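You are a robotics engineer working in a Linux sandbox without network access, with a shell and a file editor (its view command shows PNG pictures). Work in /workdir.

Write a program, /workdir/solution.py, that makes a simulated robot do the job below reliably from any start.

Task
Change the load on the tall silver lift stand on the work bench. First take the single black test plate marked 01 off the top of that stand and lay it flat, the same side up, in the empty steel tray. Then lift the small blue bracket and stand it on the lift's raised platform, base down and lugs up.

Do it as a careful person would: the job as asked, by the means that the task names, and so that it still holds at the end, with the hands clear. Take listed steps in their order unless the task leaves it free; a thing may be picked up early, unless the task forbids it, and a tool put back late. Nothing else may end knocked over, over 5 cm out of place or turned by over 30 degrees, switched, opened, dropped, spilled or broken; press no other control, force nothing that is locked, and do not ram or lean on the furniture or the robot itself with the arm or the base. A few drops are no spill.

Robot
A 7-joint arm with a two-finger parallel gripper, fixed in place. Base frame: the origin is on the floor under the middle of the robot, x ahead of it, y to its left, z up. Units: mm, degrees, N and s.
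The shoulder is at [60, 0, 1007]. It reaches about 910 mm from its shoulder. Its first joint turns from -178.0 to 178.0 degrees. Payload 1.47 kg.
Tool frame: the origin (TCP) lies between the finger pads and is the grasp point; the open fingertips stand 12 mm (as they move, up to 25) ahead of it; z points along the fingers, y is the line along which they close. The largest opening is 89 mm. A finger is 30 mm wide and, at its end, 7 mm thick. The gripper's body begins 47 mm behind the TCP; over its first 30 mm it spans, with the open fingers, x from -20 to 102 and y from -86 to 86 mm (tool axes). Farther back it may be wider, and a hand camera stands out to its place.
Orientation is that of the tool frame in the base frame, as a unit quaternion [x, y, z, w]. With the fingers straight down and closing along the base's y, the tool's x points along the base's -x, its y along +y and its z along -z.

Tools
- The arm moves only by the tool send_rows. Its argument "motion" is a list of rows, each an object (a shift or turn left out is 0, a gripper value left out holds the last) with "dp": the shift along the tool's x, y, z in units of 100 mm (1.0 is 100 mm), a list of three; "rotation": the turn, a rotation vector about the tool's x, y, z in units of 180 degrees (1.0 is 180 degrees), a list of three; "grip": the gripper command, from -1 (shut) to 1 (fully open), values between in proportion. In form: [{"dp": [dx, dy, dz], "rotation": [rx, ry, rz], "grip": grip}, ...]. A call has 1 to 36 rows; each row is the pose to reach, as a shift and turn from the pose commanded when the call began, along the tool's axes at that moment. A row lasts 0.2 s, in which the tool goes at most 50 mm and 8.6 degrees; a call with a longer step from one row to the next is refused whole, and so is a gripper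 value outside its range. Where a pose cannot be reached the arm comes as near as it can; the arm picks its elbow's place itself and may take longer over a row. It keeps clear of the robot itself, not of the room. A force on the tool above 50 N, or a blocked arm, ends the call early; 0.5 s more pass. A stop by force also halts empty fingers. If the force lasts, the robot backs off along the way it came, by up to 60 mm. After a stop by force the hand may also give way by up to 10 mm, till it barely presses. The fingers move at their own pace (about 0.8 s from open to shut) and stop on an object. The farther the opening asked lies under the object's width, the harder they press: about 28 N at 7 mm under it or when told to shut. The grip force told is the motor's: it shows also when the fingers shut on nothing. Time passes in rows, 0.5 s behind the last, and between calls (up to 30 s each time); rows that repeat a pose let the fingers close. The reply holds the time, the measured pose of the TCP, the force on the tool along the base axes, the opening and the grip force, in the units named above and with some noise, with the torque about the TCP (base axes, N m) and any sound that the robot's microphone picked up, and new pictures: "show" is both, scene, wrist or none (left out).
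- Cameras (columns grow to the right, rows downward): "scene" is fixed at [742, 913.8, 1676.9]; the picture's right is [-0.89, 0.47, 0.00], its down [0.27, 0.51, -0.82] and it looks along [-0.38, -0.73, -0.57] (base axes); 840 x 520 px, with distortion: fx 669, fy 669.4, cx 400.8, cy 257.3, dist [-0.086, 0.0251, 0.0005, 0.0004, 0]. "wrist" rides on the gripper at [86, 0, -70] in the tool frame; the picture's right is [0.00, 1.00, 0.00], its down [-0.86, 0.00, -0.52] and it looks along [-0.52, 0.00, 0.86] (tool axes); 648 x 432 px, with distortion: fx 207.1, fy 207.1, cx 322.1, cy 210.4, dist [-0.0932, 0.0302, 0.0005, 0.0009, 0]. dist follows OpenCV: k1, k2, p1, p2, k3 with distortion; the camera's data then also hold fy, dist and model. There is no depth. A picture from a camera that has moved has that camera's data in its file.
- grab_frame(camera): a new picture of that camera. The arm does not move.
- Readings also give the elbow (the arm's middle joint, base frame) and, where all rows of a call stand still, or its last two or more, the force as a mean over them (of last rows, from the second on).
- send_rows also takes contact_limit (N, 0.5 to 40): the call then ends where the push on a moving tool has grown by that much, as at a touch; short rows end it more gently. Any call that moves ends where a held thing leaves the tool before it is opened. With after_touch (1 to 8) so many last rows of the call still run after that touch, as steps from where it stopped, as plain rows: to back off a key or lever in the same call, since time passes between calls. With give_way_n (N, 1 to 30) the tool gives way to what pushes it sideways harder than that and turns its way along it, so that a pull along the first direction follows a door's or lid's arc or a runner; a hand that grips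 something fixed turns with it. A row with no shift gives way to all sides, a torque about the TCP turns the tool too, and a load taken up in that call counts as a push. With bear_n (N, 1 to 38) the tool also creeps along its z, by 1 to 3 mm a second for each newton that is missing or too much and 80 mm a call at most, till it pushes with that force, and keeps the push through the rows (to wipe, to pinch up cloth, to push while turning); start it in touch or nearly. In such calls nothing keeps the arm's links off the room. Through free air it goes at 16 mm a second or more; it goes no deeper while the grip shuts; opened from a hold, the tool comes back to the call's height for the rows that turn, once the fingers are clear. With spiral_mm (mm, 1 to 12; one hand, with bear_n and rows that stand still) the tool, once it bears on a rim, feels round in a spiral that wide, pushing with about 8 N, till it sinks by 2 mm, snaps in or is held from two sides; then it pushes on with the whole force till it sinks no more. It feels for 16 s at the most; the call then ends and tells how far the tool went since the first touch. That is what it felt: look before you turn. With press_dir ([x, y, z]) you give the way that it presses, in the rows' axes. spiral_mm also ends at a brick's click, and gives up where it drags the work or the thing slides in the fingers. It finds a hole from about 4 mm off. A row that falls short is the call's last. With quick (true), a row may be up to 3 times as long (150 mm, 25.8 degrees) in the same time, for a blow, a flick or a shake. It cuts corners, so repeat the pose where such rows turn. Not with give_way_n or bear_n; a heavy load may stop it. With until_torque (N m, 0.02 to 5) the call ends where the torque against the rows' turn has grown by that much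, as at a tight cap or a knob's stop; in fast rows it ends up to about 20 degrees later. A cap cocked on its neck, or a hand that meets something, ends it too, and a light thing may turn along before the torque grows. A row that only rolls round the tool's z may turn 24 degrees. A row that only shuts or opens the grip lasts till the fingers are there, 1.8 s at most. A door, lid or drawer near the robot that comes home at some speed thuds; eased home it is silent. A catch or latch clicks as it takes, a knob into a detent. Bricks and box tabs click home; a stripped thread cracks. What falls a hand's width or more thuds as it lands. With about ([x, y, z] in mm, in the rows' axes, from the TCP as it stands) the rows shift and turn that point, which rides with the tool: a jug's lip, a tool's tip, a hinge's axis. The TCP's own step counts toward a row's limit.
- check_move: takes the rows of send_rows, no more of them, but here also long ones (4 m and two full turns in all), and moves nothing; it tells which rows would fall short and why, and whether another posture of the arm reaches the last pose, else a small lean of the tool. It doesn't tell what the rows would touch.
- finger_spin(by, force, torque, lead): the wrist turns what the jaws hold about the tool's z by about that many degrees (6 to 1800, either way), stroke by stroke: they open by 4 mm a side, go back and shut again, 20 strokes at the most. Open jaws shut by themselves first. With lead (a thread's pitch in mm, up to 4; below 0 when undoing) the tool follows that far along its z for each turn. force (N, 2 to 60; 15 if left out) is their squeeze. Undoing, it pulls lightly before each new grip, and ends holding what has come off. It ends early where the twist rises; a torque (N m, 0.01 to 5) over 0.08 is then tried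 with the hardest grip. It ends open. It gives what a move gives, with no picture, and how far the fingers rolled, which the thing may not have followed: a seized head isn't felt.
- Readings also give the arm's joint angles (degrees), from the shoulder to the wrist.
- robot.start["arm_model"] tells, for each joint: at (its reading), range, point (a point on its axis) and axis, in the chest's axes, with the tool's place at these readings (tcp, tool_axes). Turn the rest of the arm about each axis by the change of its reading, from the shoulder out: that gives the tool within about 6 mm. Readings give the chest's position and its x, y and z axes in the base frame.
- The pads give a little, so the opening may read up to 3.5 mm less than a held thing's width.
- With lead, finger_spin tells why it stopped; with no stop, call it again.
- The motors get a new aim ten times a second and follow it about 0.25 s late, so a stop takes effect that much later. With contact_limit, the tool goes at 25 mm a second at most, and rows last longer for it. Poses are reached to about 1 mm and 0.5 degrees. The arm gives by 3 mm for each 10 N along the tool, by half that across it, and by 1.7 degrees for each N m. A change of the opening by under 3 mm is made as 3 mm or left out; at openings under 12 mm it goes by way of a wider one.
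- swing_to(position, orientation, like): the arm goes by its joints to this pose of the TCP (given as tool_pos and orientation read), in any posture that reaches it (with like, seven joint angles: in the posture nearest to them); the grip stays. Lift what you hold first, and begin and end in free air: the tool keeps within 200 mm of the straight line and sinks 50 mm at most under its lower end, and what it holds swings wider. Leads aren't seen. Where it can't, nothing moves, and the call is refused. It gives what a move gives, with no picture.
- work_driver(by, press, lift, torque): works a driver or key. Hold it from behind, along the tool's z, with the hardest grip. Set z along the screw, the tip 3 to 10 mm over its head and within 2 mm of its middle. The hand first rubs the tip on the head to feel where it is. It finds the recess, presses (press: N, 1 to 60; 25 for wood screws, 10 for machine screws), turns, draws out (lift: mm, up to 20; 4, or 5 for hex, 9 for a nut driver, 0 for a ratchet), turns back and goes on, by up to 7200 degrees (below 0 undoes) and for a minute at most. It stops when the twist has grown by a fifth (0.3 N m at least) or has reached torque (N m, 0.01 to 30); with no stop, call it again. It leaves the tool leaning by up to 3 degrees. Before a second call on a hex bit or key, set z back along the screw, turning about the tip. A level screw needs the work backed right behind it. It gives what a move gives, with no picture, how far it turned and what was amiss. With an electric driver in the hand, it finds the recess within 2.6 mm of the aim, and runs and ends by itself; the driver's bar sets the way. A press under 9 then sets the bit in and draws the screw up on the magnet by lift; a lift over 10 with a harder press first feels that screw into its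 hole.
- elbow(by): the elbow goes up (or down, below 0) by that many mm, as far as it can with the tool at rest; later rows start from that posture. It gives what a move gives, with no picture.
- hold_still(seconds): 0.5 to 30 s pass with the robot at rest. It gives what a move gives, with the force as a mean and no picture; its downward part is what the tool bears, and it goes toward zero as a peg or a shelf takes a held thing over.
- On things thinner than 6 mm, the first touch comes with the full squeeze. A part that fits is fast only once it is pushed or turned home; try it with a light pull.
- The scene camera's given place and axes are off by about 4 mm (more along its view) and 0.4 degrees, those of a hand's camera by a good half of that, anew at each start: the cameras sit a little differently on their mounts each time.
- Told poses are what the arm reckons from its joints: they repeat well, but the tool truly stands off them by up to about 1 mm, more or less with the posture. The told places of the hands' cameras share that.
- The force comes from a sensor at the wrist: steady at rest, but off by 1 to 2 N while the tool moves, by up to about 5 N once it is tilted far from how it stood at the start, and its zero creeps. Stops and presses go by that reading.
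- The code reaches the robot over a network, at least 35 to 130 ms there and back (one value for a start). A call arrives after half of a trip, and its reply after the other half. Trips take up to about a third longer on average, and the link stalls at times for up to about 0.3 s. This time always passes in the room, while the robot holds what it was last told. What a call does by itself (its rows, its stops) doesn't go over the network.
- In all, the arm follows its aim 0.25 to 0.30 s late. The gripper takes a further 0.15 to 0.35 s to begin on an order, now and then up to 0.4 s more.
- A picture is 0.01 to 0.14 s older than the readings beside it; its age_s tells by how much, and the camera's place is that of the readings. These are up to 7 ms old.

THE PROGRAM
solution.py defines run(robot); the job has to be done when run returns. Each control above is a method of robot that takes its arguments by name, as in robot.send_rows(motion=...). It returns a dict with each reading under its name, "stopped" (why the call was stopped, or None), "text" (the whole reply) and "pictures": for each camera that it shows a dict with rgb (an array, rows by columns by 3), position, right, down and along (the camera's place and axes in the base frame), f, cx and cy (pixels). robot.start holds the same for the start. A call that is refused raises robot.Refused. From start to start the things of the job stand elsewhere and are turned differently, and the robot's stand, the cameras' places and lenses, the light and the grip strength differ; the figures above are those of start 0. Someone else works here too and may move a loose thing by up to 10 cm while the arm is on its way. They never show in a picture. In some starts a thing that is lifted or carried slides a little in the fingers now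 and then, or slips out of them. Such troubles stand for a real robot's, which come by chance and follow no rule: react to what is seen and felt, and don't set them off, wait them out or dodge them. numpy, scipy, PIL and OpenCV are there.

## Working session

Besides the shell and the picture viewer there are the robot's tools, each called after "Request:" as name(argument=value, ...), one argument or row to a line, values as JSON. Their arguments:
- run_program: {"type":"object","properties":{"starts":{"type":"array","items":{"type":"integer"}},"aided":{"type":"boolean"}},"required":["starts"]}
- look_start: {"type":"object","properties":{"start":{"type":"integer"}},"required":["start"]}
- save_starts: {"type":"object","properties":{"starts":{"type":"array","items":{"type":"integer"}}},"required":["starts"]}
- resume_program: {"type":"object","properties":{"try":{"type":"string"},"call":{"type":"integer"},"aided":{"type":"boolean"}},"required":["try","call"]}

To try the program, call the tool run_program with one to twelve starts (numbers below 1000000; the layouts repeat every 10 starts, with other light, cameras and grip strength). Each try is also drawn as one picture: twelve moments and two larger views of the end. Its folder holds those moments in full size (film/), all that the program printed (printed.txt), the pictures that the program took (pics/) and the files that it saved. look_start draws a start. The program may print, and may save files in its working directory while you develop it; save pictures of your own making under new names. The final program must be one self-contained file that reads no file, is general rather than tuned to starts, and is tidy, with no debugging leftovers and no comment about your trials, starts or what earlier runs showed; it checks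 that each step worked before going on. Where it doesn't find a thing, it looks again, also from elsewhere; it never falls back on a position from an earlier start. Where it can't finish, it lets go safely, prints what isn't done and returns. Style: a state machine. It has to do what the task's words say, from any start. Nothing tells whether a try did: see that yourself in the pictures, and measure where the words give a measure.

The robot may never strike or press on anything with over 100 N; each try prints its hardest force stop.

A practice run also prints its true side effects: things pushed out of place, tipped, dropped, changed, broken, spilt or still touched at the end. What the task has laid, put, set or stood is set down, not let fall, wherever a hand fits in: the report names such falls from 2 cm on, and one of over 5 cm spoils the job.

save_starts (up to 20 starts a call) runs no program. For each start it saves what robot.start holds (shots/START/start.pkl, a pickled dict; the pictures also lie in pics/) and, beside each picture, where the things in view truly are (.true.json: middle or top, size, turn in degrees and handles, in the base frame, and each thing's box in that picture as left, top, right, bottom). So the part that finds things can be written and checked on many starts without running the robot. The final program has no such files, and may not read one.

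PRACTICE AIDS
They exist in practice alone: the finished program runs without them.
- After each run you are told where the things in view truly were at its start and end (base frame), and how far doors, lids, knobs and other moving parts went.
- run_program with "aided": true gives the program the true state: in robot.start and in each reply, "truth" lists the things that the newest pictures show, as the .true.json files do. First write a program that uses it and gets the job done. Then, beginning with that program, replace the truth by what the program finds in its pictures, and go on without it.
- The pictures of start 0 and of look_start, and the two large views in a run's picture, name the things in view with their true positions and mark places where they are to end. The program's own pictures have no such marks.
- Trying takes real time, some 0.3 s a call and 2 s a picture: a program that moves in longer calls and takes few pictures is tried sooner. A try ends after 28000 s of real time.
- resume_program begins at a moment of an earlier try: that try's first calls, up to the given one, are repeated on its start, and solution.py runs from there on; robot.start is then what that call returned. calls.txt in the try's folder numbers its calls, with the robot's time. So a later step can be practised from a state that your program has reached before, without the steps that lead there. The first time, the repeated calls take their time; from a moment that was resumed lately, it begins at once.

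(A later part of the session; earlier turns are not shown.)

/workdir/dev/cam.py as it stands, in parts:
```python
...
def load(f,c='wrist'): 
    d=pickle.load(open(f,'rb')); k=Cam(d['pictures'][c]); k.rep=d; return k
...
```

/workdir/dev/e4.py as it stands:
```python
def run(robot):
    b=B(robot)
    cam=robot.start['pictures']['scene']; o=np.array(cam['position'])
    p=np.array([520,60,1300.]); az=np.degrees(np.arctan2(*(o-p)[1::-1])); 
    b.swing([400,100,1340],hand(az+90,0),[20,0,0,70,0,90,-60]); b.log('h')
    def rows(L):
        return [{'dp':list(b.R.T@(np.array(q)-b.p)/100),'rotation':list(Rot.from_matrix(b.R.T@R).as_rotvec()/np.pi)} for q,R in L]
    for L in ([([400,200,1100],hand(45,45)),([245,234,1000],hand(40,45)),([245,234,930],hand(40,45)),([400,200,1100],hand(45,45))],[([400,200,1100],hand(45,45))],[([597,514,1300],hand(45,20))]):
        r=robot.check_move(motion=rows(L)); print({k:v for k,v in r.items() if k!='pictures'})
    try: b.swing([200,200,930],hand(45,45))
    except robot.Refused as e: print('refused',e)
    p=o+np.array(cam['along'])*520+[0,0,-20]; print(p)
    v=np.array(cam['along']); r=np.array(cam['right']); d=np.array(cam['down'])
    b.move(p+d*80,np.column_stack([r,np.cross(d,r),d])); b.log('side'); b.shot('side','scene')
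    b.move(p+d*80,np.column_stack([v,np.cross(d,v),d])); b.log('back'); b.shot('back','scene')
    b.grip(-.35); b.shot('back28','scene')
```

View /workdir/pics/a.png

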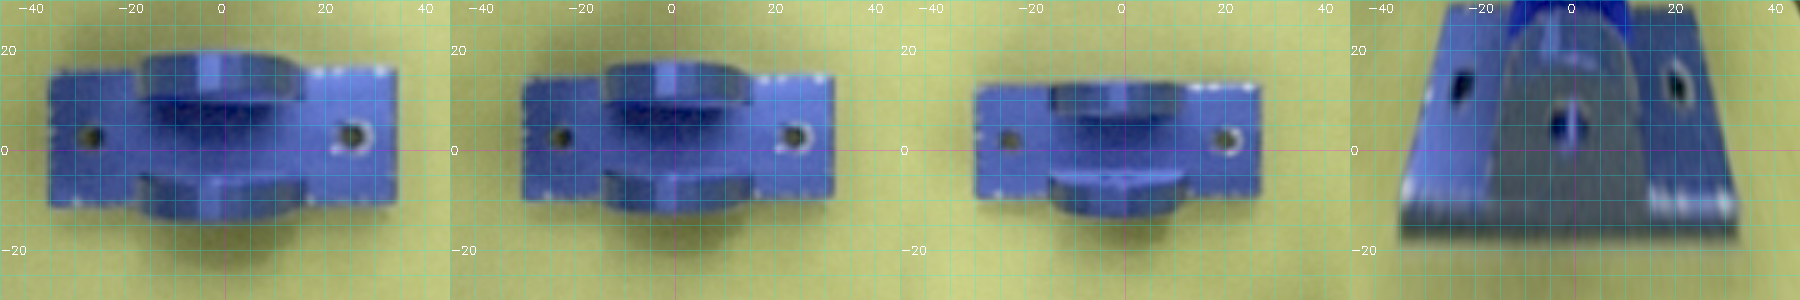

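```bash
cd /workdir; cat > dev/p1_geometry.py <<'E'
"""Changes the load on the lift stand: the test plate goes into the tray, the bracket onto the lift.

Things are found by fitting their known shapes to the hand camera's pictures. Grips and postures are
planned on a model of the arm, and a state machine (class Job) does and checks one step after another.
Poses are 4 x 4 matrices in the base frame; units are mm, degrees and N.
"""
import itertools
from dataclasses import dataclass
from enum import Enum, auto

import cv2
import numpy as np
from scipy.spatial.transform import Rotation

BENCH_Z = 900.0
PLATE_SIZE, PLATE_THICK = 80.0, 5.0
PLATFORM_SIZE = 76.0
TRAY_SIZE, TRAY_RIM, TRAY_FLOOR = (200.0, 125.0), 22.0, 3.0
FULL_OPENING = 88.9


# ---------------------------------------------------------------- geometry

def shift(x=0.0, y=0.0, z=0.0):
    pose = np.eye(4)
    pose[:3, 3] = x, y, z
    return pose


def turn(axis, degrees):
    pose = np.eye(4)
    pose[:3, :3] = Rotation.from_euler(axis, degrees, degrees=True).as_matrix()
    return pose


def leaning(azimuth, tilt):
    """Hand whose fingers point down, leaning by tilt toward azimuth, with the camera on that side."""
    return turn('z', azimuth) @ turn('y', -tilt) @ turn('x', 180)


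def apply(pose, points):
    """Points (n, 3) under a pose, or under each of a stack of poses."""
    return points @ np.swapaxes(pose[..., :3, :3], -1, -2) + pose[..., None, :3, 3]


def heading(vector):
    return np.degrees(np.arctan2(vector[1], vector[0]))


def polar(radius, azimuth):
    return radius * np.array([np.cos(np.radians(azimuth)), np.sin(np.radians(azimuth))])


def slope(pose):
    """Angle between a pose's z axis and the vertical."""
    return np.degrees(np.arccos(np.clip(pose[2, 2], -1, 1)))


def difference(start, end):
    """Shift and rotation vector from one pose to another, in the first one's axes."""
    step = np.linalg.inv(start) @ end
    return step[:3, 3], Rotation.from_matrix(step[:3, :3]).as_rotvec(degrees=True)


def distance(start, end):
    """Length and angle between two poses."""
    return tuple(np.linalg.norm(part) for part in difference(start, end))


def between(start, end, shares):
    """Poses at the given shares of the straight way between two poses."""
    move, spin = difference(start, end)
    steps = np.tile(np.eye(4), (len(shares), 1, 1))
    steps[:, :3, 3] = np.outer(shares, move)
    steps[:, :3, :3] = Rotation.from_rotvec(np.outer(shares, spin), degrees=True).as_matrix()
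    return start @ steps


def nudged(pose, change):
    """A pose shifted along, and turned about its own origin round, the base axes."""
    result = pose.copy()
    result[:3, 3] += change[:3]
    result[:3, :3] = Rotation.from_rotvec(change[3:], degrees=True).as_matrix() @ pose[:3, :3]
    return result


def block(xs, ys, zs):
    return np.array(list(itertools.product(xs, ys, zs)), float)


def filled(corners, spacing):
    """A grid of points throughout a body with eight corners, ordered as block() orders them."""
    grid = corners.reshape(2, 2, 2, 3)
    for axis in range(3):
        first, last = np.split(grid, 2, axis)
        count = int(np.ceil(np.linalg.norm(last - first, axis=-1).max() / spacing)) + 1
        grid = np.concatenate([first + share * (last - first) for share in np.linspace(0, 1, count)], axis)
    return grid.reshape(-1, 3)


# ---------------------------------------------------------------- shapes, as lists of convex parts

def slab(size, low, high):
    return block((-size / 2, size / 2), (-size / 2, size / 2), (low, high))


def lug(ys):
    profile = [(-15, 7), (15, 7)] + [polar(15, angle) + (0, 23) for angle in range(0, 181, 20)]
    return np.array([(x, y, z) for x, z in profile for y in ys], float)


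def tray_body():
    inner = np.array(TRAY_SIZE) / 2 - 7
    rim = [(inner + polar(7, angle)) * signs for angle in (0, 45, 90)
           for signs in itertools.product((-1, 1), repeat=2)]
    return np.array([(x, y, z) for x, y in rim for z in (0, TRAY_RIM)])


PLATE_SHAPE = [slab(PLATE_SIZE, -PLATE_THICK / 2, PLATE_THICK / 2)]
PLATFORM_SHAPE = [slab(PLATFORM_SIZE, -4, 0)]
TRAY_SHAPE = [tray_body()]
BRACKET_SHAPE = [block((-35, 35), (-14, 14), (0, 7)), lug((-14, -7)), lug((7, 14))]

# Room taken by the lift, from its platform's top, with x pointing away from the robot.
LIFT_BOXES = np.array([[(-38, -38, -5), (38, 38, 0)],          # platform
                       [(-10, 53, -200), (10, 100, 0)],        # upright with the limit switch
                       [(-6, 68, 0), (6, 92, 25)],             # the switch's arm
                       [(-10, -94, -200), (10, -70, -4)],      # plain upright
                       [(-45, -100, -190), (80, 100, -70)],    # yoke and lever
                       [(-35, -35, -320), (90, 35, -190)]],    # post and hoses
                      float)


def fingertip_z(opening):
    """How far the fingertips stand ahead of the TCP: their linkage carries them forward as they shut."""
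    return np.sqrt(55.0 ** 2 - (35.5 - (FULL_OPENING - opening) / 2) ** 2) - 30.0


def finger_shape(opening):
    tip = fingertip_z(opening)
    return [block((-15, 15), (side * opening / 2, side * (opening / 2 + 7)), (tip - 37, tip)) for side in (-1, 1)]


def hand_shape(opening):
    """The hand without its fingers: links, body, the box on its back and the camera."""
    tip, half = fingertip_z(opening), opening / 2
    links = [np.array([(x, side * y, z) for x in (-15, 15)
                       for y, z in ((half, tip - 37), (20, -75), (half + 18, tip - 37), (half / 2 + 66, -75))])
             for side in (-1, 1)]
    body = np.array([(sx * x, sy * 56, z) for sx in (-1, 1) for sy in (-1, 1) for x, z in ((20, -47), (40, -130))])
    return links + [body, block((-56, -30), (-18, 18), (-115, -78)), block((72, 108), (-20, 20), (-88, -54))]


def resting(shape, orientation, z):
    """Pose in which a shape, so turned, touches the level z, with its middle over the origin."""
    points = apply(orientation, np.vstack(shape))
    middle = (points.min(0) + points.max(0)) / 2
    return shift(-middle[0], -middle[1], z - points[:, 2].min()) @ orientation


def lowest(shape, pose):
    return apply(pose, np.vstack(shape))[:, 2].min()


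E
cat > dev/p2_vision.py <<'E'
# ---------------------------------------------------------------- vision

class View:
    """One picture, its colours scaled so that the bench is (1, 1, 1), with its camera."""

    def __init__(self, picture, offset=(0, 0, 0)):
        self.axes = np.array([picture['right'], picture['down'], picture['along']], float)
        self.origin = np.array(picture['position'], float) + np.array(offset) @ self.axes
        self.focus = np.array([picture['f'], picture.get('fy', picture['f'])], float)
        self.centre = np.array([picture['cx'], picture['cy']], float)
        self.lens = np.array(picture.get('dist', np.zeros(5)), float)

        rgb = cv2.GaussianBlur(np.asarray(picture['rgb'], np.float32), (0, 0), 0.6)
        red, green, blue = cv2.split(rgb)
        level = (red + green) / 2
        wood = (level > 80) & (blue < 0.65 * level) & (blue > 0.35 * level) & (abs(green - 1.08 * red) < 0.17 * level)
        self.colour = rgb / (np.median(rgb[wood], axis=0) if wood.any() else np.float32([155, 165, 80]))
        red, green, blue = cv2.split(self.colour)
        self.light = (red + green) / 2
        self.yellow = (self.light - 0.6 * blue) / 0.4          # bench 1, grey 0, blue below 0
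        self.bench = (self.yellow > 0.55 * self.light + 0.03) & (abs(green - red) < 0.13 * self.light + 0.02)
        self.blue = self.yellow < -0.35 * self.light - 0.15
        self.visible = np.ones(self.light.shape, bool)

    def local(self, points):
        return (points - self.origin) @ self.axes.T

    def project(self, points):
        local = self.local(points)
        x, y = np.moveaxis(np.clip(local[..., :2] / np.maximum(local[..., 2:], 1.0), -3, 3), -1, 0)
        k1, k2, p1, p2, k3 = self.lens
        r2 = x * x + y * y
        gain = 1 + r2 * (k1 + r2 * (k2 + r2 * k3))
        bent = np.stack([x * gain + 2 * p1 * x * y + p2 * (r2 + 2 * x * x),
                         y * gain + 2 * p2 * x * y + p1 * (r2 + 2 * y * y)], -1)
        return bent * self.focus + self.centre

    def sample(self, image, pixels):
        """An image's values at a 2-D array of pixel positions; 0 outside of the picture."""
        return cv2.remap(image.astype(np.float32, copy=False), pixels.astype(np.float32), None, cv2.INTER_LINEAR)

    def rim(self, points, spacing):
        """Points round the outline of a convex part, about spacing pixels apart, and the way it runs there."""
        local = self.local(points)
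        flat = local[:, :2] / np.maximum(local[:, 2:], 1.0)
        order = cv2.convexHull(flat.astype(np.float32), returnPoints=False)[:, 0]
        along, ways = [], []
        for a, b in zip(order, np.roll(order, -1)):
            count = int(np.clip(np.linalg.norm(flat[b] - flat[a]) * self.focus[0] / spacing + 0.5, 1, 80))
            way = points[b] - points[a]
            along.append(points[a] + np.outer((np.arange(count) + 0.5) / count, way))
            ways.append(np.tile(way / max(np.linalg.norm(way), 1e-6), (count, 1)))
        return np.vstack(along), np.vstack(ways)

    def silhouette(self, shape, pose, grow=0):
        mask = np.zeros(self.light.shape, np.uint8)
        for part in shape:
            pixels = self.project(self.rim(apply(pose, part), 1.5)[0])
            cv2.fillPoly(mask, [np.round(pixels * 8).astype(np.int32)], 1, shift=3)
        return cv2.dilate(mask, np.ones((2 * grow + 1,) * 2, np.uint8)) > 0

    def hide(self, shape, pose, grow):
        self.visible &= ~self.silhouette(shape, pose, grow)

    def outline(self, shape, pose):
        """Points on a shape's outline, in its own frame, with their pixels and outward normals."""
        rims = [self.rim(apply(pose, part), 3.0) for part in shape]
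        polygons = [self.project(points).astype(np.float32) for points, _ in rims]
        found = []
        for index, (points, ways) in enumerate(rims):
            pixels = self.project(points)
            runs = self.project(points + 0.2 * ways) - pixels
            normals = np.c_[runs[:, 1], -runs[:, 0]] / np.maximum(np.linalg.norm(runs, axis=1), 1e-9)[:, None]
            outer = np.array([all(cv2.pointPolygonTest(polygon, tuple(pixel), False) < 0
                                  for other, polygon in enumerate(polygons) if other != index)
                              for pixel in pixels + normals])
            found.append(np.c_[apply(np.linalg.inv(pose), points), pixels, normals][outer])
        return np.split(np.vstack(found), [3, 5], axis=1)

    def edges(self, pixels, normals, reach, cue):
        """Offset and strength of the best edge along each normal; strength -1 where the place is hidden."""
        steps = np.arange(-reach - 0.5, reach + 0.75, 0.5)
        lines = pixels[:, None] + steps[:, None] * normals[:, None]
        values = self.sample(getattr(self, cue), lines)
        rise = values[:, 2:] - values[:, :-2]
        if cue == 'colour':
            rise = np.linalg.norm(rise, axis=-1) / np.sqrt(3)
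        free = self.sample(self.visible, lines) > 0.99
        rise = np.where(free[:, 2:] & free[:, :-2], rise, 0)
        steps = steps[1:-1]
        peak = (rise[:, 1:-1] >= rise[:, :-2]) & (rise[:, 1:-1] > rise[:, 2:])
        merit = np.sqrt(np.maximum(rise[:, 1:-1], 0)) * peak * np.exp(-(steps[1:-1] / reach) ** 2)
        best, rows = merit.argmax(1) + 1, np.arange(len(rise))
        before, top, after = (rise[rows, best + k] for k in (-1, 0, 1))
        offsets = steps[best] + 0.25 * (after - before) / np.maximum(2 * top - before - after, 1e-6)
        strength = np.where(merit.max(1) > 0, top, 0)
        return np.clip(offsets, -reach, reach), np.where(free[:, len(steps) // 2 + 1], strength, -1)


def level_grid(middle, reach, cell, z):
    """Points of a square grid on a level; rows run along y, columns along x."""
    steps = np.arange(-reach, reach + cell / 2, cell)
    x, y = np.meshgrid(middle[0] + steps, middle[1] + steps)
    return np.dstack([x, y, np.full_like(x, z)])


# How far a fit may shift along and turn about the base axes.
SLIDING = np.array([50, 50, 0, 0, 0, 20.0])
LEVEL = np.array([50, 50, 30, 0, 0, 20.0])
LOOSE = np.array([50, 50, 30, 20, 20, 20.0])
FAINTEST_EDGE = 0.025


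@dataclass
class Fit:
    pose: np.ndarray
    support: float     # share of the visible outline that lies on an edge, in the worst view
    seen: float        # share of the outline that is visible, in the best view

    def good(self, support=0.7, seen=0.35):
        return self.support >= support and self.seen >= seen


def fit_outline(shape, pose, views, cue, freedom, reach=8.0):
    """Moves a shape until its outline lies on the edges in the views, looking up to reach pixels away."""
    free = np.flatnonzero(freedom)
    total = np.zeros(len(free))
    for span in np.maximum(reach * np.array([1, 1, 0.7, 0.7, 0.5, 0.35, 0.25, 0, 0]), 2.0):
        matrix, vector = np.diag(freedom[free] ** -2.0), -total * freedom[free] ** -2.0
        for view in views:
            points, pixels, normals = view.outline(shape, pose)
            offsets, strength = view.edges(pixels, normals, span, cue)
            weights = np.clip(strength / (4 * FAINTEST_EDGE), 0, 1) / (1 + (offsets / (0.35 * span)) ** 2)
            rates = np.column_stack([
                ((view.project(apply(nudged(pose, 0.1 * np.eye(6)[k]), points)) - pixels) * normals).sum(1) / 0.1
                for k in free])
            matrix += rates.T @ (rates * weights[:, None])
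            vector += rates.T @ (offsets * weights)
        change = np.zeros(6)
        change[free] = np.linalg.solve(matrix, vector)
        total += change[free]
        pose = nudged(pose, change)
    supports, seen = [], [0.0]
    for view in views:
        offsets, strength = view.edges(*view.outline(shape, pose)[1:], 3.0, cue)
        seen.append(np.mean(strength >= 0))
        if seen[-1] > 0.25:
            supports.append(np.mean(((abs(offsets) < 1.5) & (strength > FAINTEST_EDGE))[strength >= 0]))
    return Fit(pose, min(supports, default=0.0), max(seen))


def plain_rectangles(view, size, z, middle, reach, count):
    """The best matches, as (score, pose), for a level rectangle with a plain top that is not bench."""
    cell = min(size) / 28
    grid = level_grid(middle, reach, cell, z)
    pixels = view.project(grid)
    seen = cv2.erode(np.float32(view.sample(view.visible, pixels) > 0.99), np.ones((3, 3), np.uint8))
    colour = cv2.GaussianBlur(view.sample(view.colour, pixels), (0, 0), 0.8)
    gx, gy = (cv2.Sobel(colour, -1, *order, scale=1 / 8) for order in ((1, 0), (0, 1)))
    xx, yy, xy = (gx * gx).mean(2), (gy * gy).mean(2), (gx * gy).mean(2)
    edge = (xx + yy) / (xx + yy + FAINTEST_EDGE ** 2) * seen
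    double_angle = (xx - yy + 2j * xy) / (xx + yy + 1e-9) * edge
    unfit = np.maximum(edge, view.sample(view.bench, pixels) * seen)

    half = np.array(size) / 2
    window = level_grid((0, 0), cell * np.ceil(np.hypot(*half) / cell + 2), cell, 0)
    best, best_yaw = np.full(seen.shape, -1.0), np.zeros(seen.shape)
    for yaw in range(0, 90 if size[0] == size[1] else 180, 6):
        u, v = np.moveaxis(abs(window @ turn('z', yaw)[:3, :2]) - half, -1, 0)
        ends, sides = np.exp(-(u / cell) ** 2) * (v < 0), np.exp(-(v / cell) ** 2) * (u < 0)
        inside = np.float32((u < -3 * cell) & (v < -3 * cell))
        across = np.float32((double_angle * np.exp(-2j * np.radians(yaw))).real)
        length = (ends + sides).sum()
        score = cv2.filter2D(across, -1, ends - sides) / np.maximum(cv2.filter2D(seen, -1, ends + sides), length / 2)
        score -= cv2.filter2D(unfit, -1, inside) / np.maximum(cv2.filter2D(seen, -1, inside), 10)
        best_yaw[score > best] = yaw
        best = np.maximum(best, score)
    matches = []
    for _ in range(count):
        spot = np.unravel_index(best.argmax(), best.shape)
        matches.append((best[spot], shift(*grid[spot]) @ turn('z', best_yaw[spot])))
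        best[np.linalg.norm(grid - grid[spot], axis=-1) < min(size) / 3] = -1
    return [match for match in matches if match[0] > 0.15]


def find_rectangle(shape, size, levels, views, cue, freedom, middle, reach, support=0.7):
    """The best fit of a flat rectangular thing whose top is at about one of the levels, or None."""
    top = np.vstack(shape)[:, 2].max()
    matches = [match for view in views for z in levels for match in plain_rectangles(view, size, z, middle, reach, 2)]
    matches.sort(key=lambda match: -match[0])
    fits = [(score, fit_outline(shape, pose @ shift(z=-top), views, cue, freedom, 6.0)) for score, pose in matches[:6]]
    fits = [(score + fit.support, fit) for score, fit in fits if fit.good(support)]
    return max(fits, key=lambda item: item[0])[1] if fits else None


def shows_mark(view, pose):
    """Whether the face of the plate that is turned to the camera bears the white number in a corner."""
    side = np.sign((view.origin - pose[:3, 3]) @ pose[:3, 2])
    grid = level_grid((0, 0), 37, 0.5, side * PLATE_THICK / 2)
    pixels = view.project(apply(pose, grid))
    face = view.sample(view.light, pixels)
    ground = cv2.morphologyEx(cv2.GaussianBlur(face, (0, 0), 1.5), cv2.MORPH_OPEN, np.ones((25, 25), np.uint8))
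    corners = (abs(grid[..., :2]).min(-1) > 20) & (abs(grid[..., :2]).max(-1) < 36)
    writing = (face - ground > 0.09) & corners & (view.sample(view.visible, pixels) > 0.99)
    return writing.sum() > 40


def blue_spots(view, z):
    """Places on a level where a patch of blue, about as large as the bracket, lies clear of other things."""
    count, labels, stats, _ = cv2.connectedComponentsWithStats(
        cv2.morphologyEx(np.uint8(view.blue & view.visible), cv2.MORPH_CLOSE, np.ones((3, 3), np.uint8)))
    spots = []
    for label in range(1, count):
        if stats[label, cv2.CC_STAT_AREA] < 25:
            continue
        pixel = np.argwhere(labels == label).mean(0)[::-1]
        flat = cv2.undistortPoints(((pixel - view.centre) / view.focus)[None, None], np.eye(3), view.lens)[0, 0]
        ray = np.append(flat, 1) @ view.axes
        depth = (z - view.origin[2]) / min(ray[2], -1e-6)
        area = stats[label, cv2.CC_STAT_AREA] * (depth / view.focus[0]) ** 2 / np.linalg.norm(ray)
        if 500 < area < 4500 and depth < 1500:
            spots.append(view.origin + depth * ray)
    return spots


def blue_overlap(views, pose):
    """Intersection over union of the bracket's silhouette and the blue near it, in the worst view."""
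    overlaps = []
    for view in views:
        body = view.silhouette(BRACKET_SHAPE, pose) & view.visible
        near = view.silhouette([block((-50, 50), (-30, 30), (-12, 50))], pose) & view.visible
        if body.sum() > 30:
            overlaps.append((body & view.blue).sum() / (body | view.blue & near).sum())
    return min(overlaps, default=0.0)


# The ways in which the bracket can lie: on its base, on its side, or on its lugs and one end.
BRACKET_LIES = [(np.eye(4), 180), (turn('x', 90), 360), (turn('y', 131.4), 360)]


def match_bracket(views, spot, z):
    """The lie of the bracket near a spot on the level z that explains the views best, as (overlap, pose)."""
    fits = []
    for orientation, period in BRACKET_LIES:
        guesses = [shift(*spot[:2]) @ resting(BRACKET_SHAPE, turn('z', yaw) @ orientation, z)
                   for yaw in range(0, period, 20)]
        guesses.sort(key=lambda pose: -blue_overlap(views, pose))
        for guess in guesses[:period // 120]:
            pose = fit_outline(BRACKET_SHAPE, guess, views, 'yellow', SLIDING).pose
            fits.append((blue_overlap(views, pose), pose))
    fits.sort(key=lambda item: -item[0])
    if len(views) > 1:
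        for _, guess in fits[:3]:
            pose = fit_outline(BRACKET_SHAPE, guess, views, 'yellow', LOOSE).pose
            fits.append((blue_overlap(views, pose) - 0.04, pose))
    return max(fits, key=lambda item: item[0])


E
cat dev/p1_geometry.py dev/p2_vision.py > dev/vis.py
cat > /tmp/a.py <<'E'
import sys,glob,pickle,time; sys.path.insert(0,'dev')
from vis import *
np.set_printoptions(precision=2,suppress=True,linewidth=170)
def tool(d):
    T=shift(*d['tool_pos']); T[:3,:3]=Rotation.from_quat(d['orientation']).as_matrix(); return T
def calib(d):
    v=View(d['pictures']['wrist']); T=tool(d); w=d['opening']
    v.hide([block((-40,40),(-100,100),(-47,fingertip_z(w)-30))],T,0)
    f=fit_outline(finger_shape(w),T,[v],'light',np.array([5,5,5,0,0,0.]),10)
    return v.axes@(T[:3,3]-f.pose[:3,3]),f
for D,P in (('runs/003_start5/',(561,478)),('runs/004_start2/',(526,443))):
  for f in sorted(glob.glob(D+'x_*.pkl')):
    d=pickle.load(open(f,'rb'))
    if 'wrist' not in d['pictures']: continue
    o,ft=calib(d); print(f[-16:],d['opening'],o,round(ft.support,2),round(ft.seen,2),end=' ')
    if any(k in f for k in('back1','back5','_at','_pre','platen','00_home')):
        v=View(d['pictures']['wrist'],o); v.hide(finger_shape(d['opening'])+hand_shape(d['opening'])[:3],tool(d),3)
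        sh,z=(PLATFORM_SHAPE,1213) if 'platen' in f else (PLATE_SHAPE,1215.5)
        g=fit_outline(sh,shift(*P,z)@turn('z',-43),[v],'colour',LEVEL); print('err',g.pose[:3,3]-[*P,z],round(heading(g.pose[:3,0]),2),round(g.support,2),round(g.seen,2),shows_mark(v,g.pose),end='')
    print()
E
python3 /tmp/a.py
```

```text
t5/x_00_home.pkl 88.8 [-2.09  7.75  0.23] 0.0 0.2 err [-3.65  2.34 -4.35] -42.93 0.79 1.0 True
x_01_back160.pkl 88.8 [-0.   -0.52  0.09] 0.0 0.05 err [-1.23  2.64 -3.47] -43.32 0.98 1.0 True
x_02_back100.pkl 88.8 [-0.81  5.2  -0.53] 0.0 0.16 err [-6.07 -1.75 -4.27] -43.03 0.94 1.0 True
/x_03_back50.pkl 88.8 [-1.14  3.37  6.08] 0.0 0.1 err [-0.8  -0.39  3.73] -43.45 0.77 1.0 True
rt5/x_05_low.pkl 88.8 [2.14 6.11 2.09] 0.0 0.16 
t5/x_06_low2.pkl 88.8 [ 0.8   1.96 -0.48] 0.0 0.08 
t5/x_07_tray.pkl 88.8 [-1.13  2.39  1.43] 0.0 0.11 
art5/x_08_br.pkl 88.8 [-1.39  1.43  0.67] 0.0 0.09 
rt5/x_09_br2.pkl 88.8 [-0.22  0.93  0.13] 0.0 0.08 
rt5/x_10_br3.pkl 88.8 [-1.17  1.5   0.56] 0.0 0.09 
rt5/x_11_br4.pkl 88.8 [ 0.   -0.45  0.08] 0.0 0.05 
t2/x_00_home.pkl 88.9 [-0.    2.87  1.25] 0.0 0.11 err [  4.84   6.95 -10.85] -43.35 0.96 1.0 True
/x_01_f45_88.pkl 88.9 [ 0.93 -0.14  0.49] 0.0 0.06 
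/x_02_f45_80.pkl 80.0 [0. 0. 0.] 0.0 0.0 
/x_03_f45_28.pkl 28.5 [0. 0. 0.] 0.0 0.0 
/x_04_f30_80.pkl 80.0 [0. 0. 0.] 0.0 0.0 
/x_05_f15_80.pkl 80.0 [0. 0. 0.] 0.0 0.0 
2/x_06_f0_80.pkl 80.0 [0. 0. 0.] 0.0 0.0 
rt2/x_07_pre.pkl 88.9 [ 1.84  1.99 -0.69] 0.0 0.08 err [-2.54 -2.25  0.47] -43.15 0.99 1.0 True
art2/x_08_at.pkl 88.9 [1.39 1.67 0.27] 0.0 0.09 err [-2.51 -1.44 -0.52] -43.03 0.98 1.0 True
/x_09_closed.pkl 80.0 [0. 0. 0.] 0.0 0.0 
t2/x_10_lift.pkl 80.0 [0. 0. 0.] 0.0 0.0 
t2/x_11_back.pkl 35.5 [0. 0. 0.] 0.0 0.0 
rt2/x_13_mid.pkl 0.0 [0. 0. 0.] 0.0 0.0 
_14_overtray.pkl 0.0 [0. 0. 0.] 0.0 0.0 
t2/x_15_down.pkl 0.0 [0. 0. 0.] 0.0 0.0 
t2/x_16_done.pkl 88.9 [ 0.29  0.34 -3.21] 0.0 0.07 
17_platen100.pkl 88.9 [-1.91  4.96 -1.86] 0.0 0.14 err [-7.57 -1.12  1.64] -45.07 0.98 1.0 False
_18_platen30.pkl 88.9 [ 1.95  3.87 -0.61] 0.0 0.13 err [-3.9  -3.19  1.74] -45.51 0.99 1.0 False
```

```bash
cd /workdir; cat > dev/util.py <<'E'
import sys,glob,pickle,time,json
import numpy as np, cv2
from scipy.spatial.transform import Rotation
np.set_printoptions(precision=2,suppress=True,linewidth=170)
def tool(d):
    T=np.eye(4); T[:3,3]=d['tool_pos']; T[:3,:3]=Rotation.from_quat(d['orientation']).as_matrix(); return T
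def overlay(rgb,v,items,k=3,box=None):
    im=cv2.resize((255*(rgb/255.)**.65).astype(np.uint8),None,fx=k,fy=k,interpolation=cv2.INTER_CUBIC)
    for shape,pose,col in items:
        for p in v.outline(shape,pose)[1]: cv2.circle(im,tuple(((p+.5)*k*4-2).round().astype(int)),4,col,-1,cv2.LINE_AA,2)
    return im if box is None else im[box[1]*k:box[3]*k,box[0]*k:box[2]*k]
def save(f,im): cv2.imwrite(f,np.ascontiguousarray(im[...,::-1]))
def pic(png):
    p=json.load(open(png[:-3]+'json')); p['rgb']=cv2.imread(png)[...,::-1].copy(); return p
E
cat > /tmp/a.py <<'E'
import sys; sys.path.insert(0,'dev')
from vis import *
from util import *
out=[]
for f in ('runs/003_start5/x_08_br.pkl','runs/004_start2/x_03_f45_28.pkl'):
    d=pickle.load(open(f,'rb')); v=View(d['pictures']['wrist']); T=tool(d); w=d['opening']
    out.append(overlay(d['pictures']['wrist']['rgb'],v,[(finger_shape(w),T,(255,0,0)),(hand_shape(w)[:3],T,(0,0,255))],3,(20,225,630,432)))
save('pics/a.png',np.vstack(out))
E
python3 /tmp/a.py
```

```text
(no output)
```

View /workdir/pics/a.png

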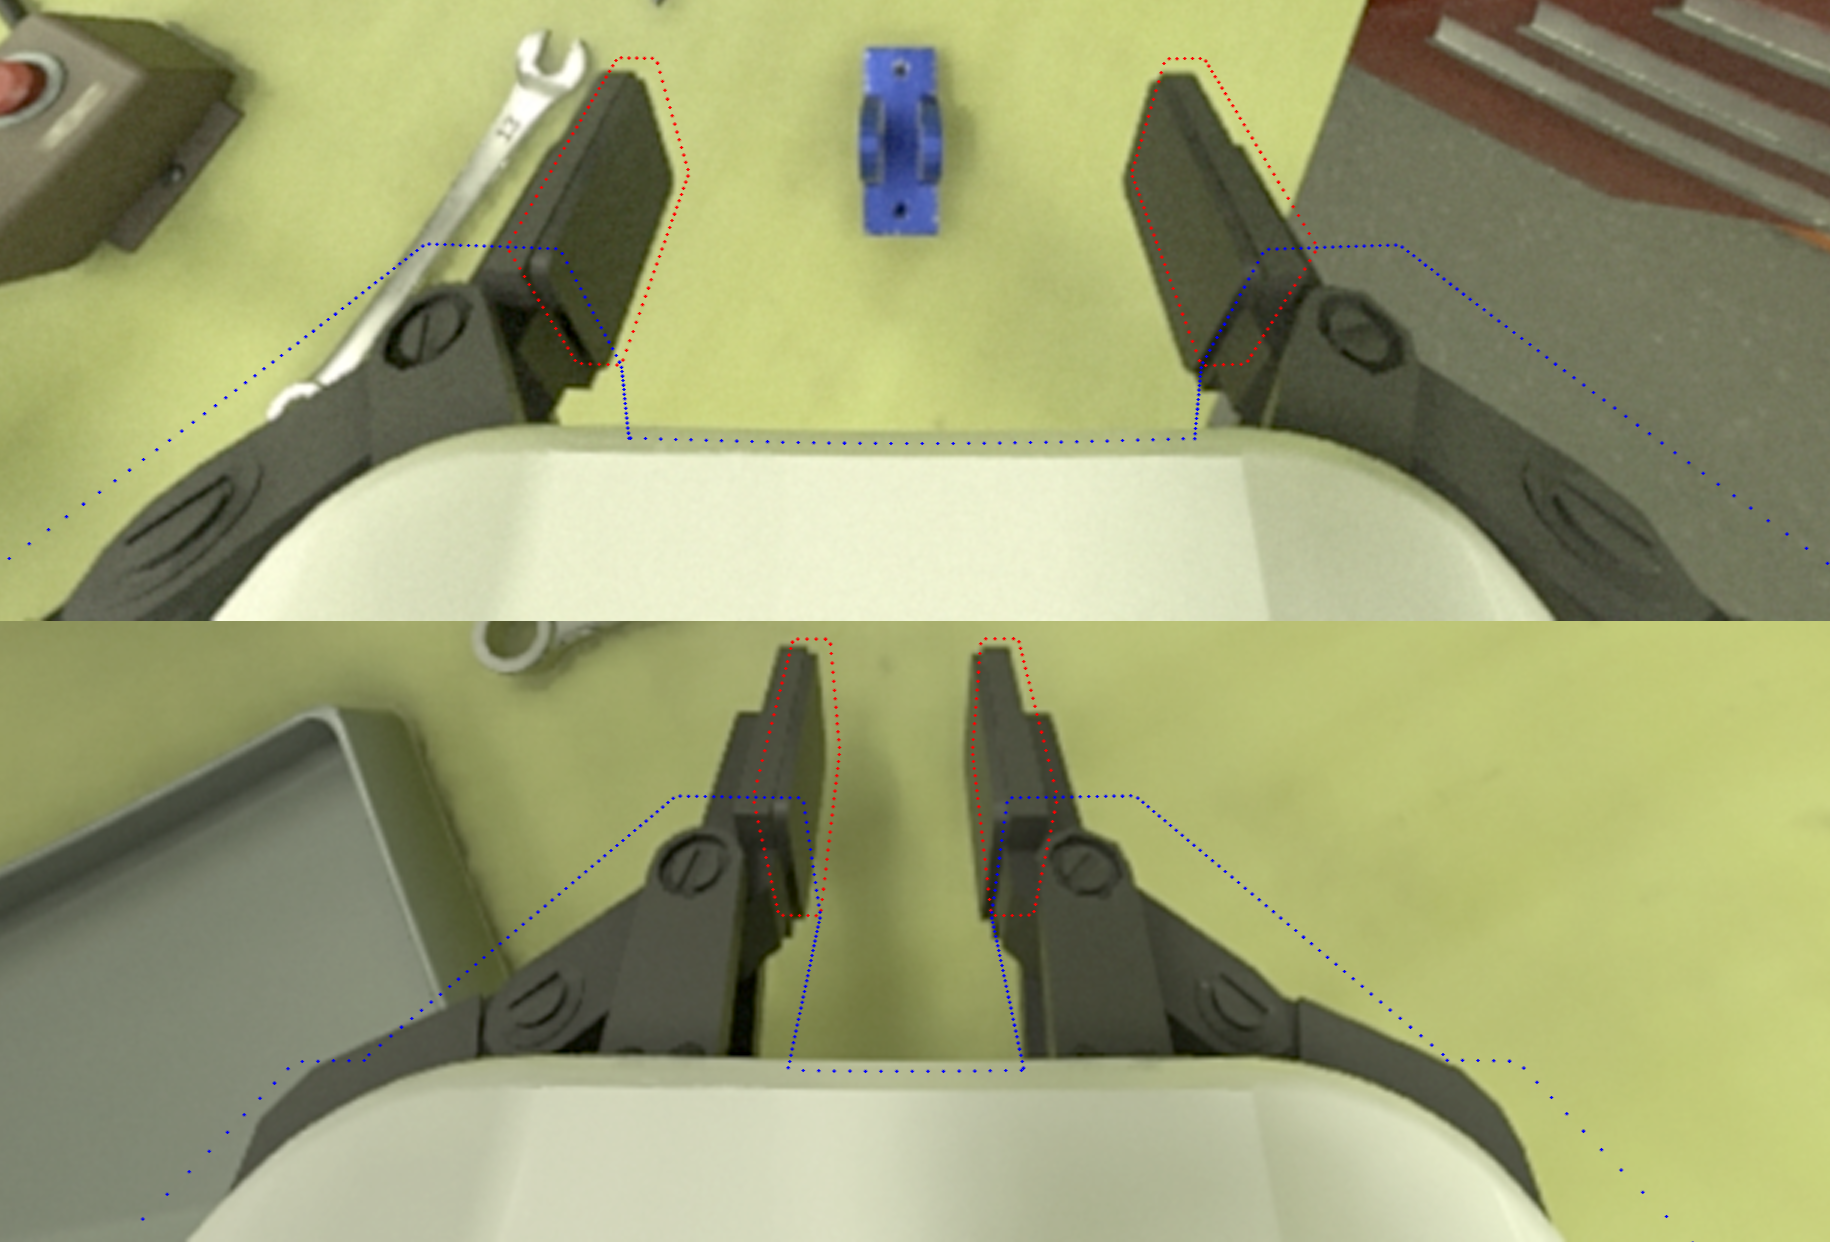

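```bash
cd /workdir; python3 - <<'E'
s=open('dev/p1_geometry.py').read()
a=s.index('def finger_shape'); b=s.index('def resting')
s=s[:a]+'''def finger_pair(opening, width, ys, zs):
    """Two boxes that ride with the fingers; ys count outward from the pads and zs from the tips."""
    return [block((-width / 2, width / 2), side * (opening / 2 + np.array(ys)), fingertip_z(opening) + np.array(zs))
            for side in (-1, 1)]


def finger_shape(opening):
    return finger_pair(opening, 30, (0, 7), (-37, 0)) + finger_pair(opening, 30, (7, 11), (-37, -21))


def hand_shape(opening):
    """The hand without its fingers: two links, the body, the box on its back and the camera."""
    root, half = fingertip_z(opening) - 37, opening / 2
    links = [np.array([(x, side * y, z) for x in (-15, 15)
                       for y, z in ((half, root), (20, -75), (half + 16, root), (half / 2 + 66, -75))])
             for side in (-1, 1)]
    body = np.array([(sx * x, sy * 56, z) for sx in (-1, 1) for sy in (-1, 1) for x, z in ((21, -46), (40, -130))])
    return links + [body, block((-56, -30), (-18, 18), (-115, -78)), block((72, 108), (-20, 20), (-88, -54))]


'''+s[b:]
open('dev/p1_geometry.py','w').write(s)
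E
cat dev/p1_geometry.py dev/p2_vision.py > dev/vis.py
cat > /tmp/a.py <<'E'
import sys; sys.path.insert(0,'dev')
from vis import *
from util import *
def calib(d,W=28.5,Y=(0,6),Z=0):
    v=View(d['pictures']['wrist']); T=tool(d); w=d['opening']
    v.hide(finger_pair(w,34,(8,14),(-45,-19))+finger_pair(w,34,(-4,14),(-45,-35)),T,3)
    f=fit_outline(finger_pair(w,W,Y,(-40,Z)),T,[v],'light',np.array([3,3,3,0,0,0.]),10)
    return v.axes@(T[:3,3]-f.pose[:3,3]),f,v
if __name__=='__main__':
 for D,P in (('runs/003_start5/',(561,478)),('runs/004_start2/',(526,443))):
  for f in sorted(glob.glob(D+'x_*.pkl')):
    d=pickle.load(open(f,'rb'))
    if 'wrist' not in d['pictures'] or d['opening']<85: continue
    o,ft,v0=calib(d); print(f[-16:],d['opening'],o,round(ft.support,2),round(ft.seen,2),end=' ')
    if 'br.' in f: save('pics/a.png',overlay(d['pictures']['wrist']['rgb']*(.6+.4*v0.visible[...,None]),v0,[(finger_pair(d['opening'],28.5,(0,6),(-40,0)),ft.pose,(255,0,0))],6,(180,235,460,360)))
    if any(k in f for k in('back1','back5','_at','_pre','platen','00_home')):
        v=View(d['pictures']['wrist'],o); v.hide(finger_shape(d['opening'])+hand_shape(d['opening'])[:3],tool(d),3)
        sh,z=(PLATFORM_SHAPE,1213) if 'platen' in f else (PLATE_SHAPE,1215.5)
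        g=fit_outline(sh,shift(*P,z)@turn('z',-43),[v],'colour',LEVEL); print('err',g.pose[:3,3]-[*P,z],round(heading(g.pose[:3,0]),2),round(g.support,2),round(g.seen,2),shows_mark(v,g.pose),end='')
    print()
 O=[]
 for i in range(20):
    o,ft,_=calib(pickle.load(open(f'shots/{i}/start.pkl','rb'))); O.append([*o,ft.support])
 O=np.array(O); print(O.T, O.mean(0),O.std(0))
E
python3 /tmp/a.py
```

```text
t5/x_00_home.pkl 88.8 [ 1.92 -0.06  1.66] 0.55 0.49 err [  7.74   7.61 -10.1 ] -43.65 0.89 1.0 True
x_01_back160.pkl 88.8 [ 2.33 -1.23 -1.02] 0.69 0.53 err [ 0.72  1.3  -2.26] -43.32 0.98 1.0 True
x_02_back100.pkl 88.8 [ 1.86 -2.05 -0.22] 0.68 0.51 err [ 0.82  1.39 -2.72] -43.11 0.94 1.0 True
/x_03_back50.pkl 88.8 [ 2.24 -1.62  0.67] 0.71 0.51 err [ 0.88  0.94 -2.34] -43.08 0.96 1.0 True
rt5/x_05_low.pkl 88.8 [ 2.07 -2.26  0.63] 0.65 0.49 
t5/x_06_low2.pkl 88.8 [ 2.95 -2.33  0.34] 0.63 0.49 
t5/x_07_tray.pkl 88.8 [ 2.48 -1.52  0.23] 0.7 0.51 
art5/x_08_br.pkl 88.8 [ 2.39 -1.96  0.32] 0.7 0.5 
rt5/x_09_br2.pkl 88.8 [ 2.06 -1.89  0.33] 0.7 0.5 
rt5/x_10_br3.pkl 88.8 [ 2.07 -1.38  0.2 ] 0.7 0.51 
rt5/x_11_br4.pkl 88.8 [ 1.59 -1.16  0.66] 0.69 0.5 
t2/x_00_home.pkl 88.9 [ 2.14 -1.04  2.42] 0.72 0.48 err [ -8.51 -11.42  12.67] -44.61 0.83 1.0 True
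/x_01_f45_88.pkl 88.9 [ 1.83 -0.84  2.06] 0.7 0.49 
rt2/x_07_pre.pkl 88.9 [1.92 0.33 3.74] 0.69 0.48 err [-0.7  -0.35 -3.7 ] -43.16 0.99 1.0 True
art2/x_08_at.pkl 88.9 [ 1.97 -1.43  2.1 ] 0.63 0.48 err [ 0.25  0.68 -1.59] -43.02 0.97 1.0 True
t2/x_16_done.pkl 88.9 [ 2.15 -1.25  2.  ] 0.69 0.49 
17_platen100.pkl 88.9 [ 1.98 -1.68  1.86] 0.71 0.48 err [ 0.37  1.33 -0.37] -45.08 0.98 1.0 False
_18_platen30.pkl 88.9 [ 2.31 -1.41  2.14] 0.71 0.48 err [0.44 0.65 0.35] -45.5 0.99 1.0 False
[[ 3.78  0.78  3.17 -1.44  0.53  1.46 -0.73  1.24  1.34  0.78  0.74  2.8  -1.26  1.38  1.34  0.86 -0.36  0.78 -0.42  1.81]
 [ 0.13 -0.82 -0.93 -0.48  1.23 -1.24  1.65  0.36  0.88  0.57  1.54  0.72 -1.01  1.15  1.2   0.61  3.85  0.79 -0.25  0.47]
 [ 3.34 -0.45  2.17  2.18  4.06  0.72  2.4  -0.46  2.47  4.02 -1.09 -0.08 -0.32 -2.3  -1.4   1.66 -0.78  4.38 -1.8  -1.84]
 [ 0.65  0.7   0.73  0.64  0.59  0.62  0.63  0.63  0.66  0.67  0.62  0.56  0.73  0.63  0.68  0.66  0.61  0.72  0.65  0.67]] [0.93 0.52 0.84 0.65] [1.33 1.14 2.11 0.04]
```

View /workdir/pics/a.png

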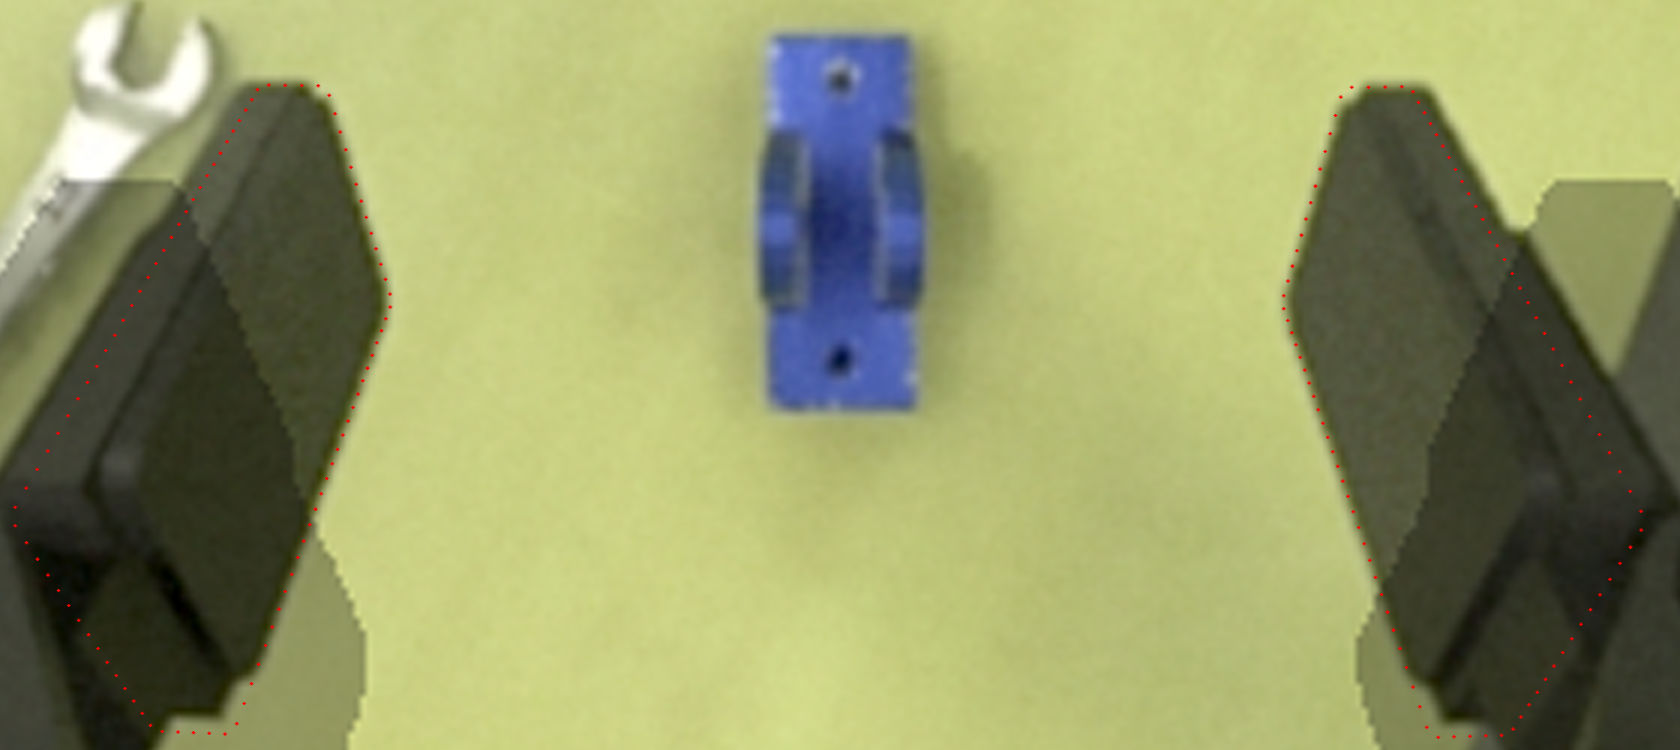

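```bash
cd /workdir; cat > /tmp/b.py <<'E'
import sys; sys.path.insert(0,'dev')
from vis import *
from util import *
from scipy.optimize import least_squares
sets=[(['runs/003_start5/x_%s.pkl'%k for k in('02_back100','07_tray','08_br','09_br2','10_br3')],'runs/003_start5/x_03_back50.pkl',(561,478)),(['runs/004_start2/x_%s.pkl'%k for k in('01_f45_88','16_done','17_platen100','18_platen30')],'runs/004_start2/x_08_at.pkl',(526,443))]
def shape(w,p):
    a,b,c,y0,y1,z=p
    return [np.vstack(k) for k in zip(finger_pair(w,a,(y0,2),(-40,b)),finger_pair(w,c,(2,y1),(-40,z)))]
data=[]
for fs,pf,P in sets:
    d=pickle.load(open(pf,'rb')); v=View(d['pictures']['wrist']); v.hide(finger_shape(d['opening'])+hand_shape(d['opening'])[:3],tool(d),5)
    g=fit_outline(PLATE_SHAPE,shift(*P,1215.5)@turn('z',-43),[v],'colour',LEVEL); o=v.axes@(np.array([*P,1215.5])-g.pose[:3,3]); print('truth offset',o)
    for f in fs:
        d=pickle.load(open(f,'rb')); v=View(d['pictures']['wrist'],o); T=tool(d); w=d['opening']
        v.hide(finger_pair(w,34,(8,14),(-45,-19))+finger_pair(w,34,(-4,14),(-45,-33)),T,3); data.append((v,T,w))
p=np.array([28,-1,30,0,6.5,0.])
for it in range(8):
    J=[];r=[]
    for v,T,w in data:
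        pts,px,n=v.outline(shape(w,p),T); off,st=v.edges(px,n,4.,'light'); ok=st>.1
        cols=[]
        for k in range(6):
            q=p.copy(); q[k]+=.2; px2=np.vstack([v.project(v.rim(apply(T,s),.3)[0]) for s in shape(w,q)])
            i=np.linalg.norm(px[:,None]-px2[None],axis=2).argmin(1); cols.append(((px2[i]-px)*n).sum(1)/.2)
        J.append(np.array(cols).T[ok]); r.append(off[ok])
    J=np.vstack(J); r=np.concatenate(r); W=1/(1+r**2)
    p=p+np.linalg.solve(J.T@(J*W[:,None])+np.eye(6)*3,J.T@(r*W)); print(p,np.median(abs(r)))
E
python3 /tmp/b.py
```

```text
truth offset [ 2.29 -0.94 -1.91]
truth offset [ 2.25 -1.15  0.4 ]
[28.4  -1.51 29.72  0.12  7.31 -0.95] 0.9123135060071945
[28.6  -1.7  29.59  0.16  7.69 -1.33] 0.5276793418452144
[28.64 -1.8  29.51  0.16  7.84 -1.52] 0.42703091725707054
[28.63 -1.85 29.44  0.15  7.92 -1.61] 0.42598242685198784
[28.56 -1.89 29.4   0.13  7.95 -1.64] 0.4076858460903168
[28.48 -1.93 29.38  0.12  7.96 -1.66] 0.407108835875988
[28.4  -1.97 29.36  0.1   7.96 -1.67] 0.41042980551719666
[28.34 -1.99 29.32  0.08  7.98 -1.66] 0.4018809348344803
```

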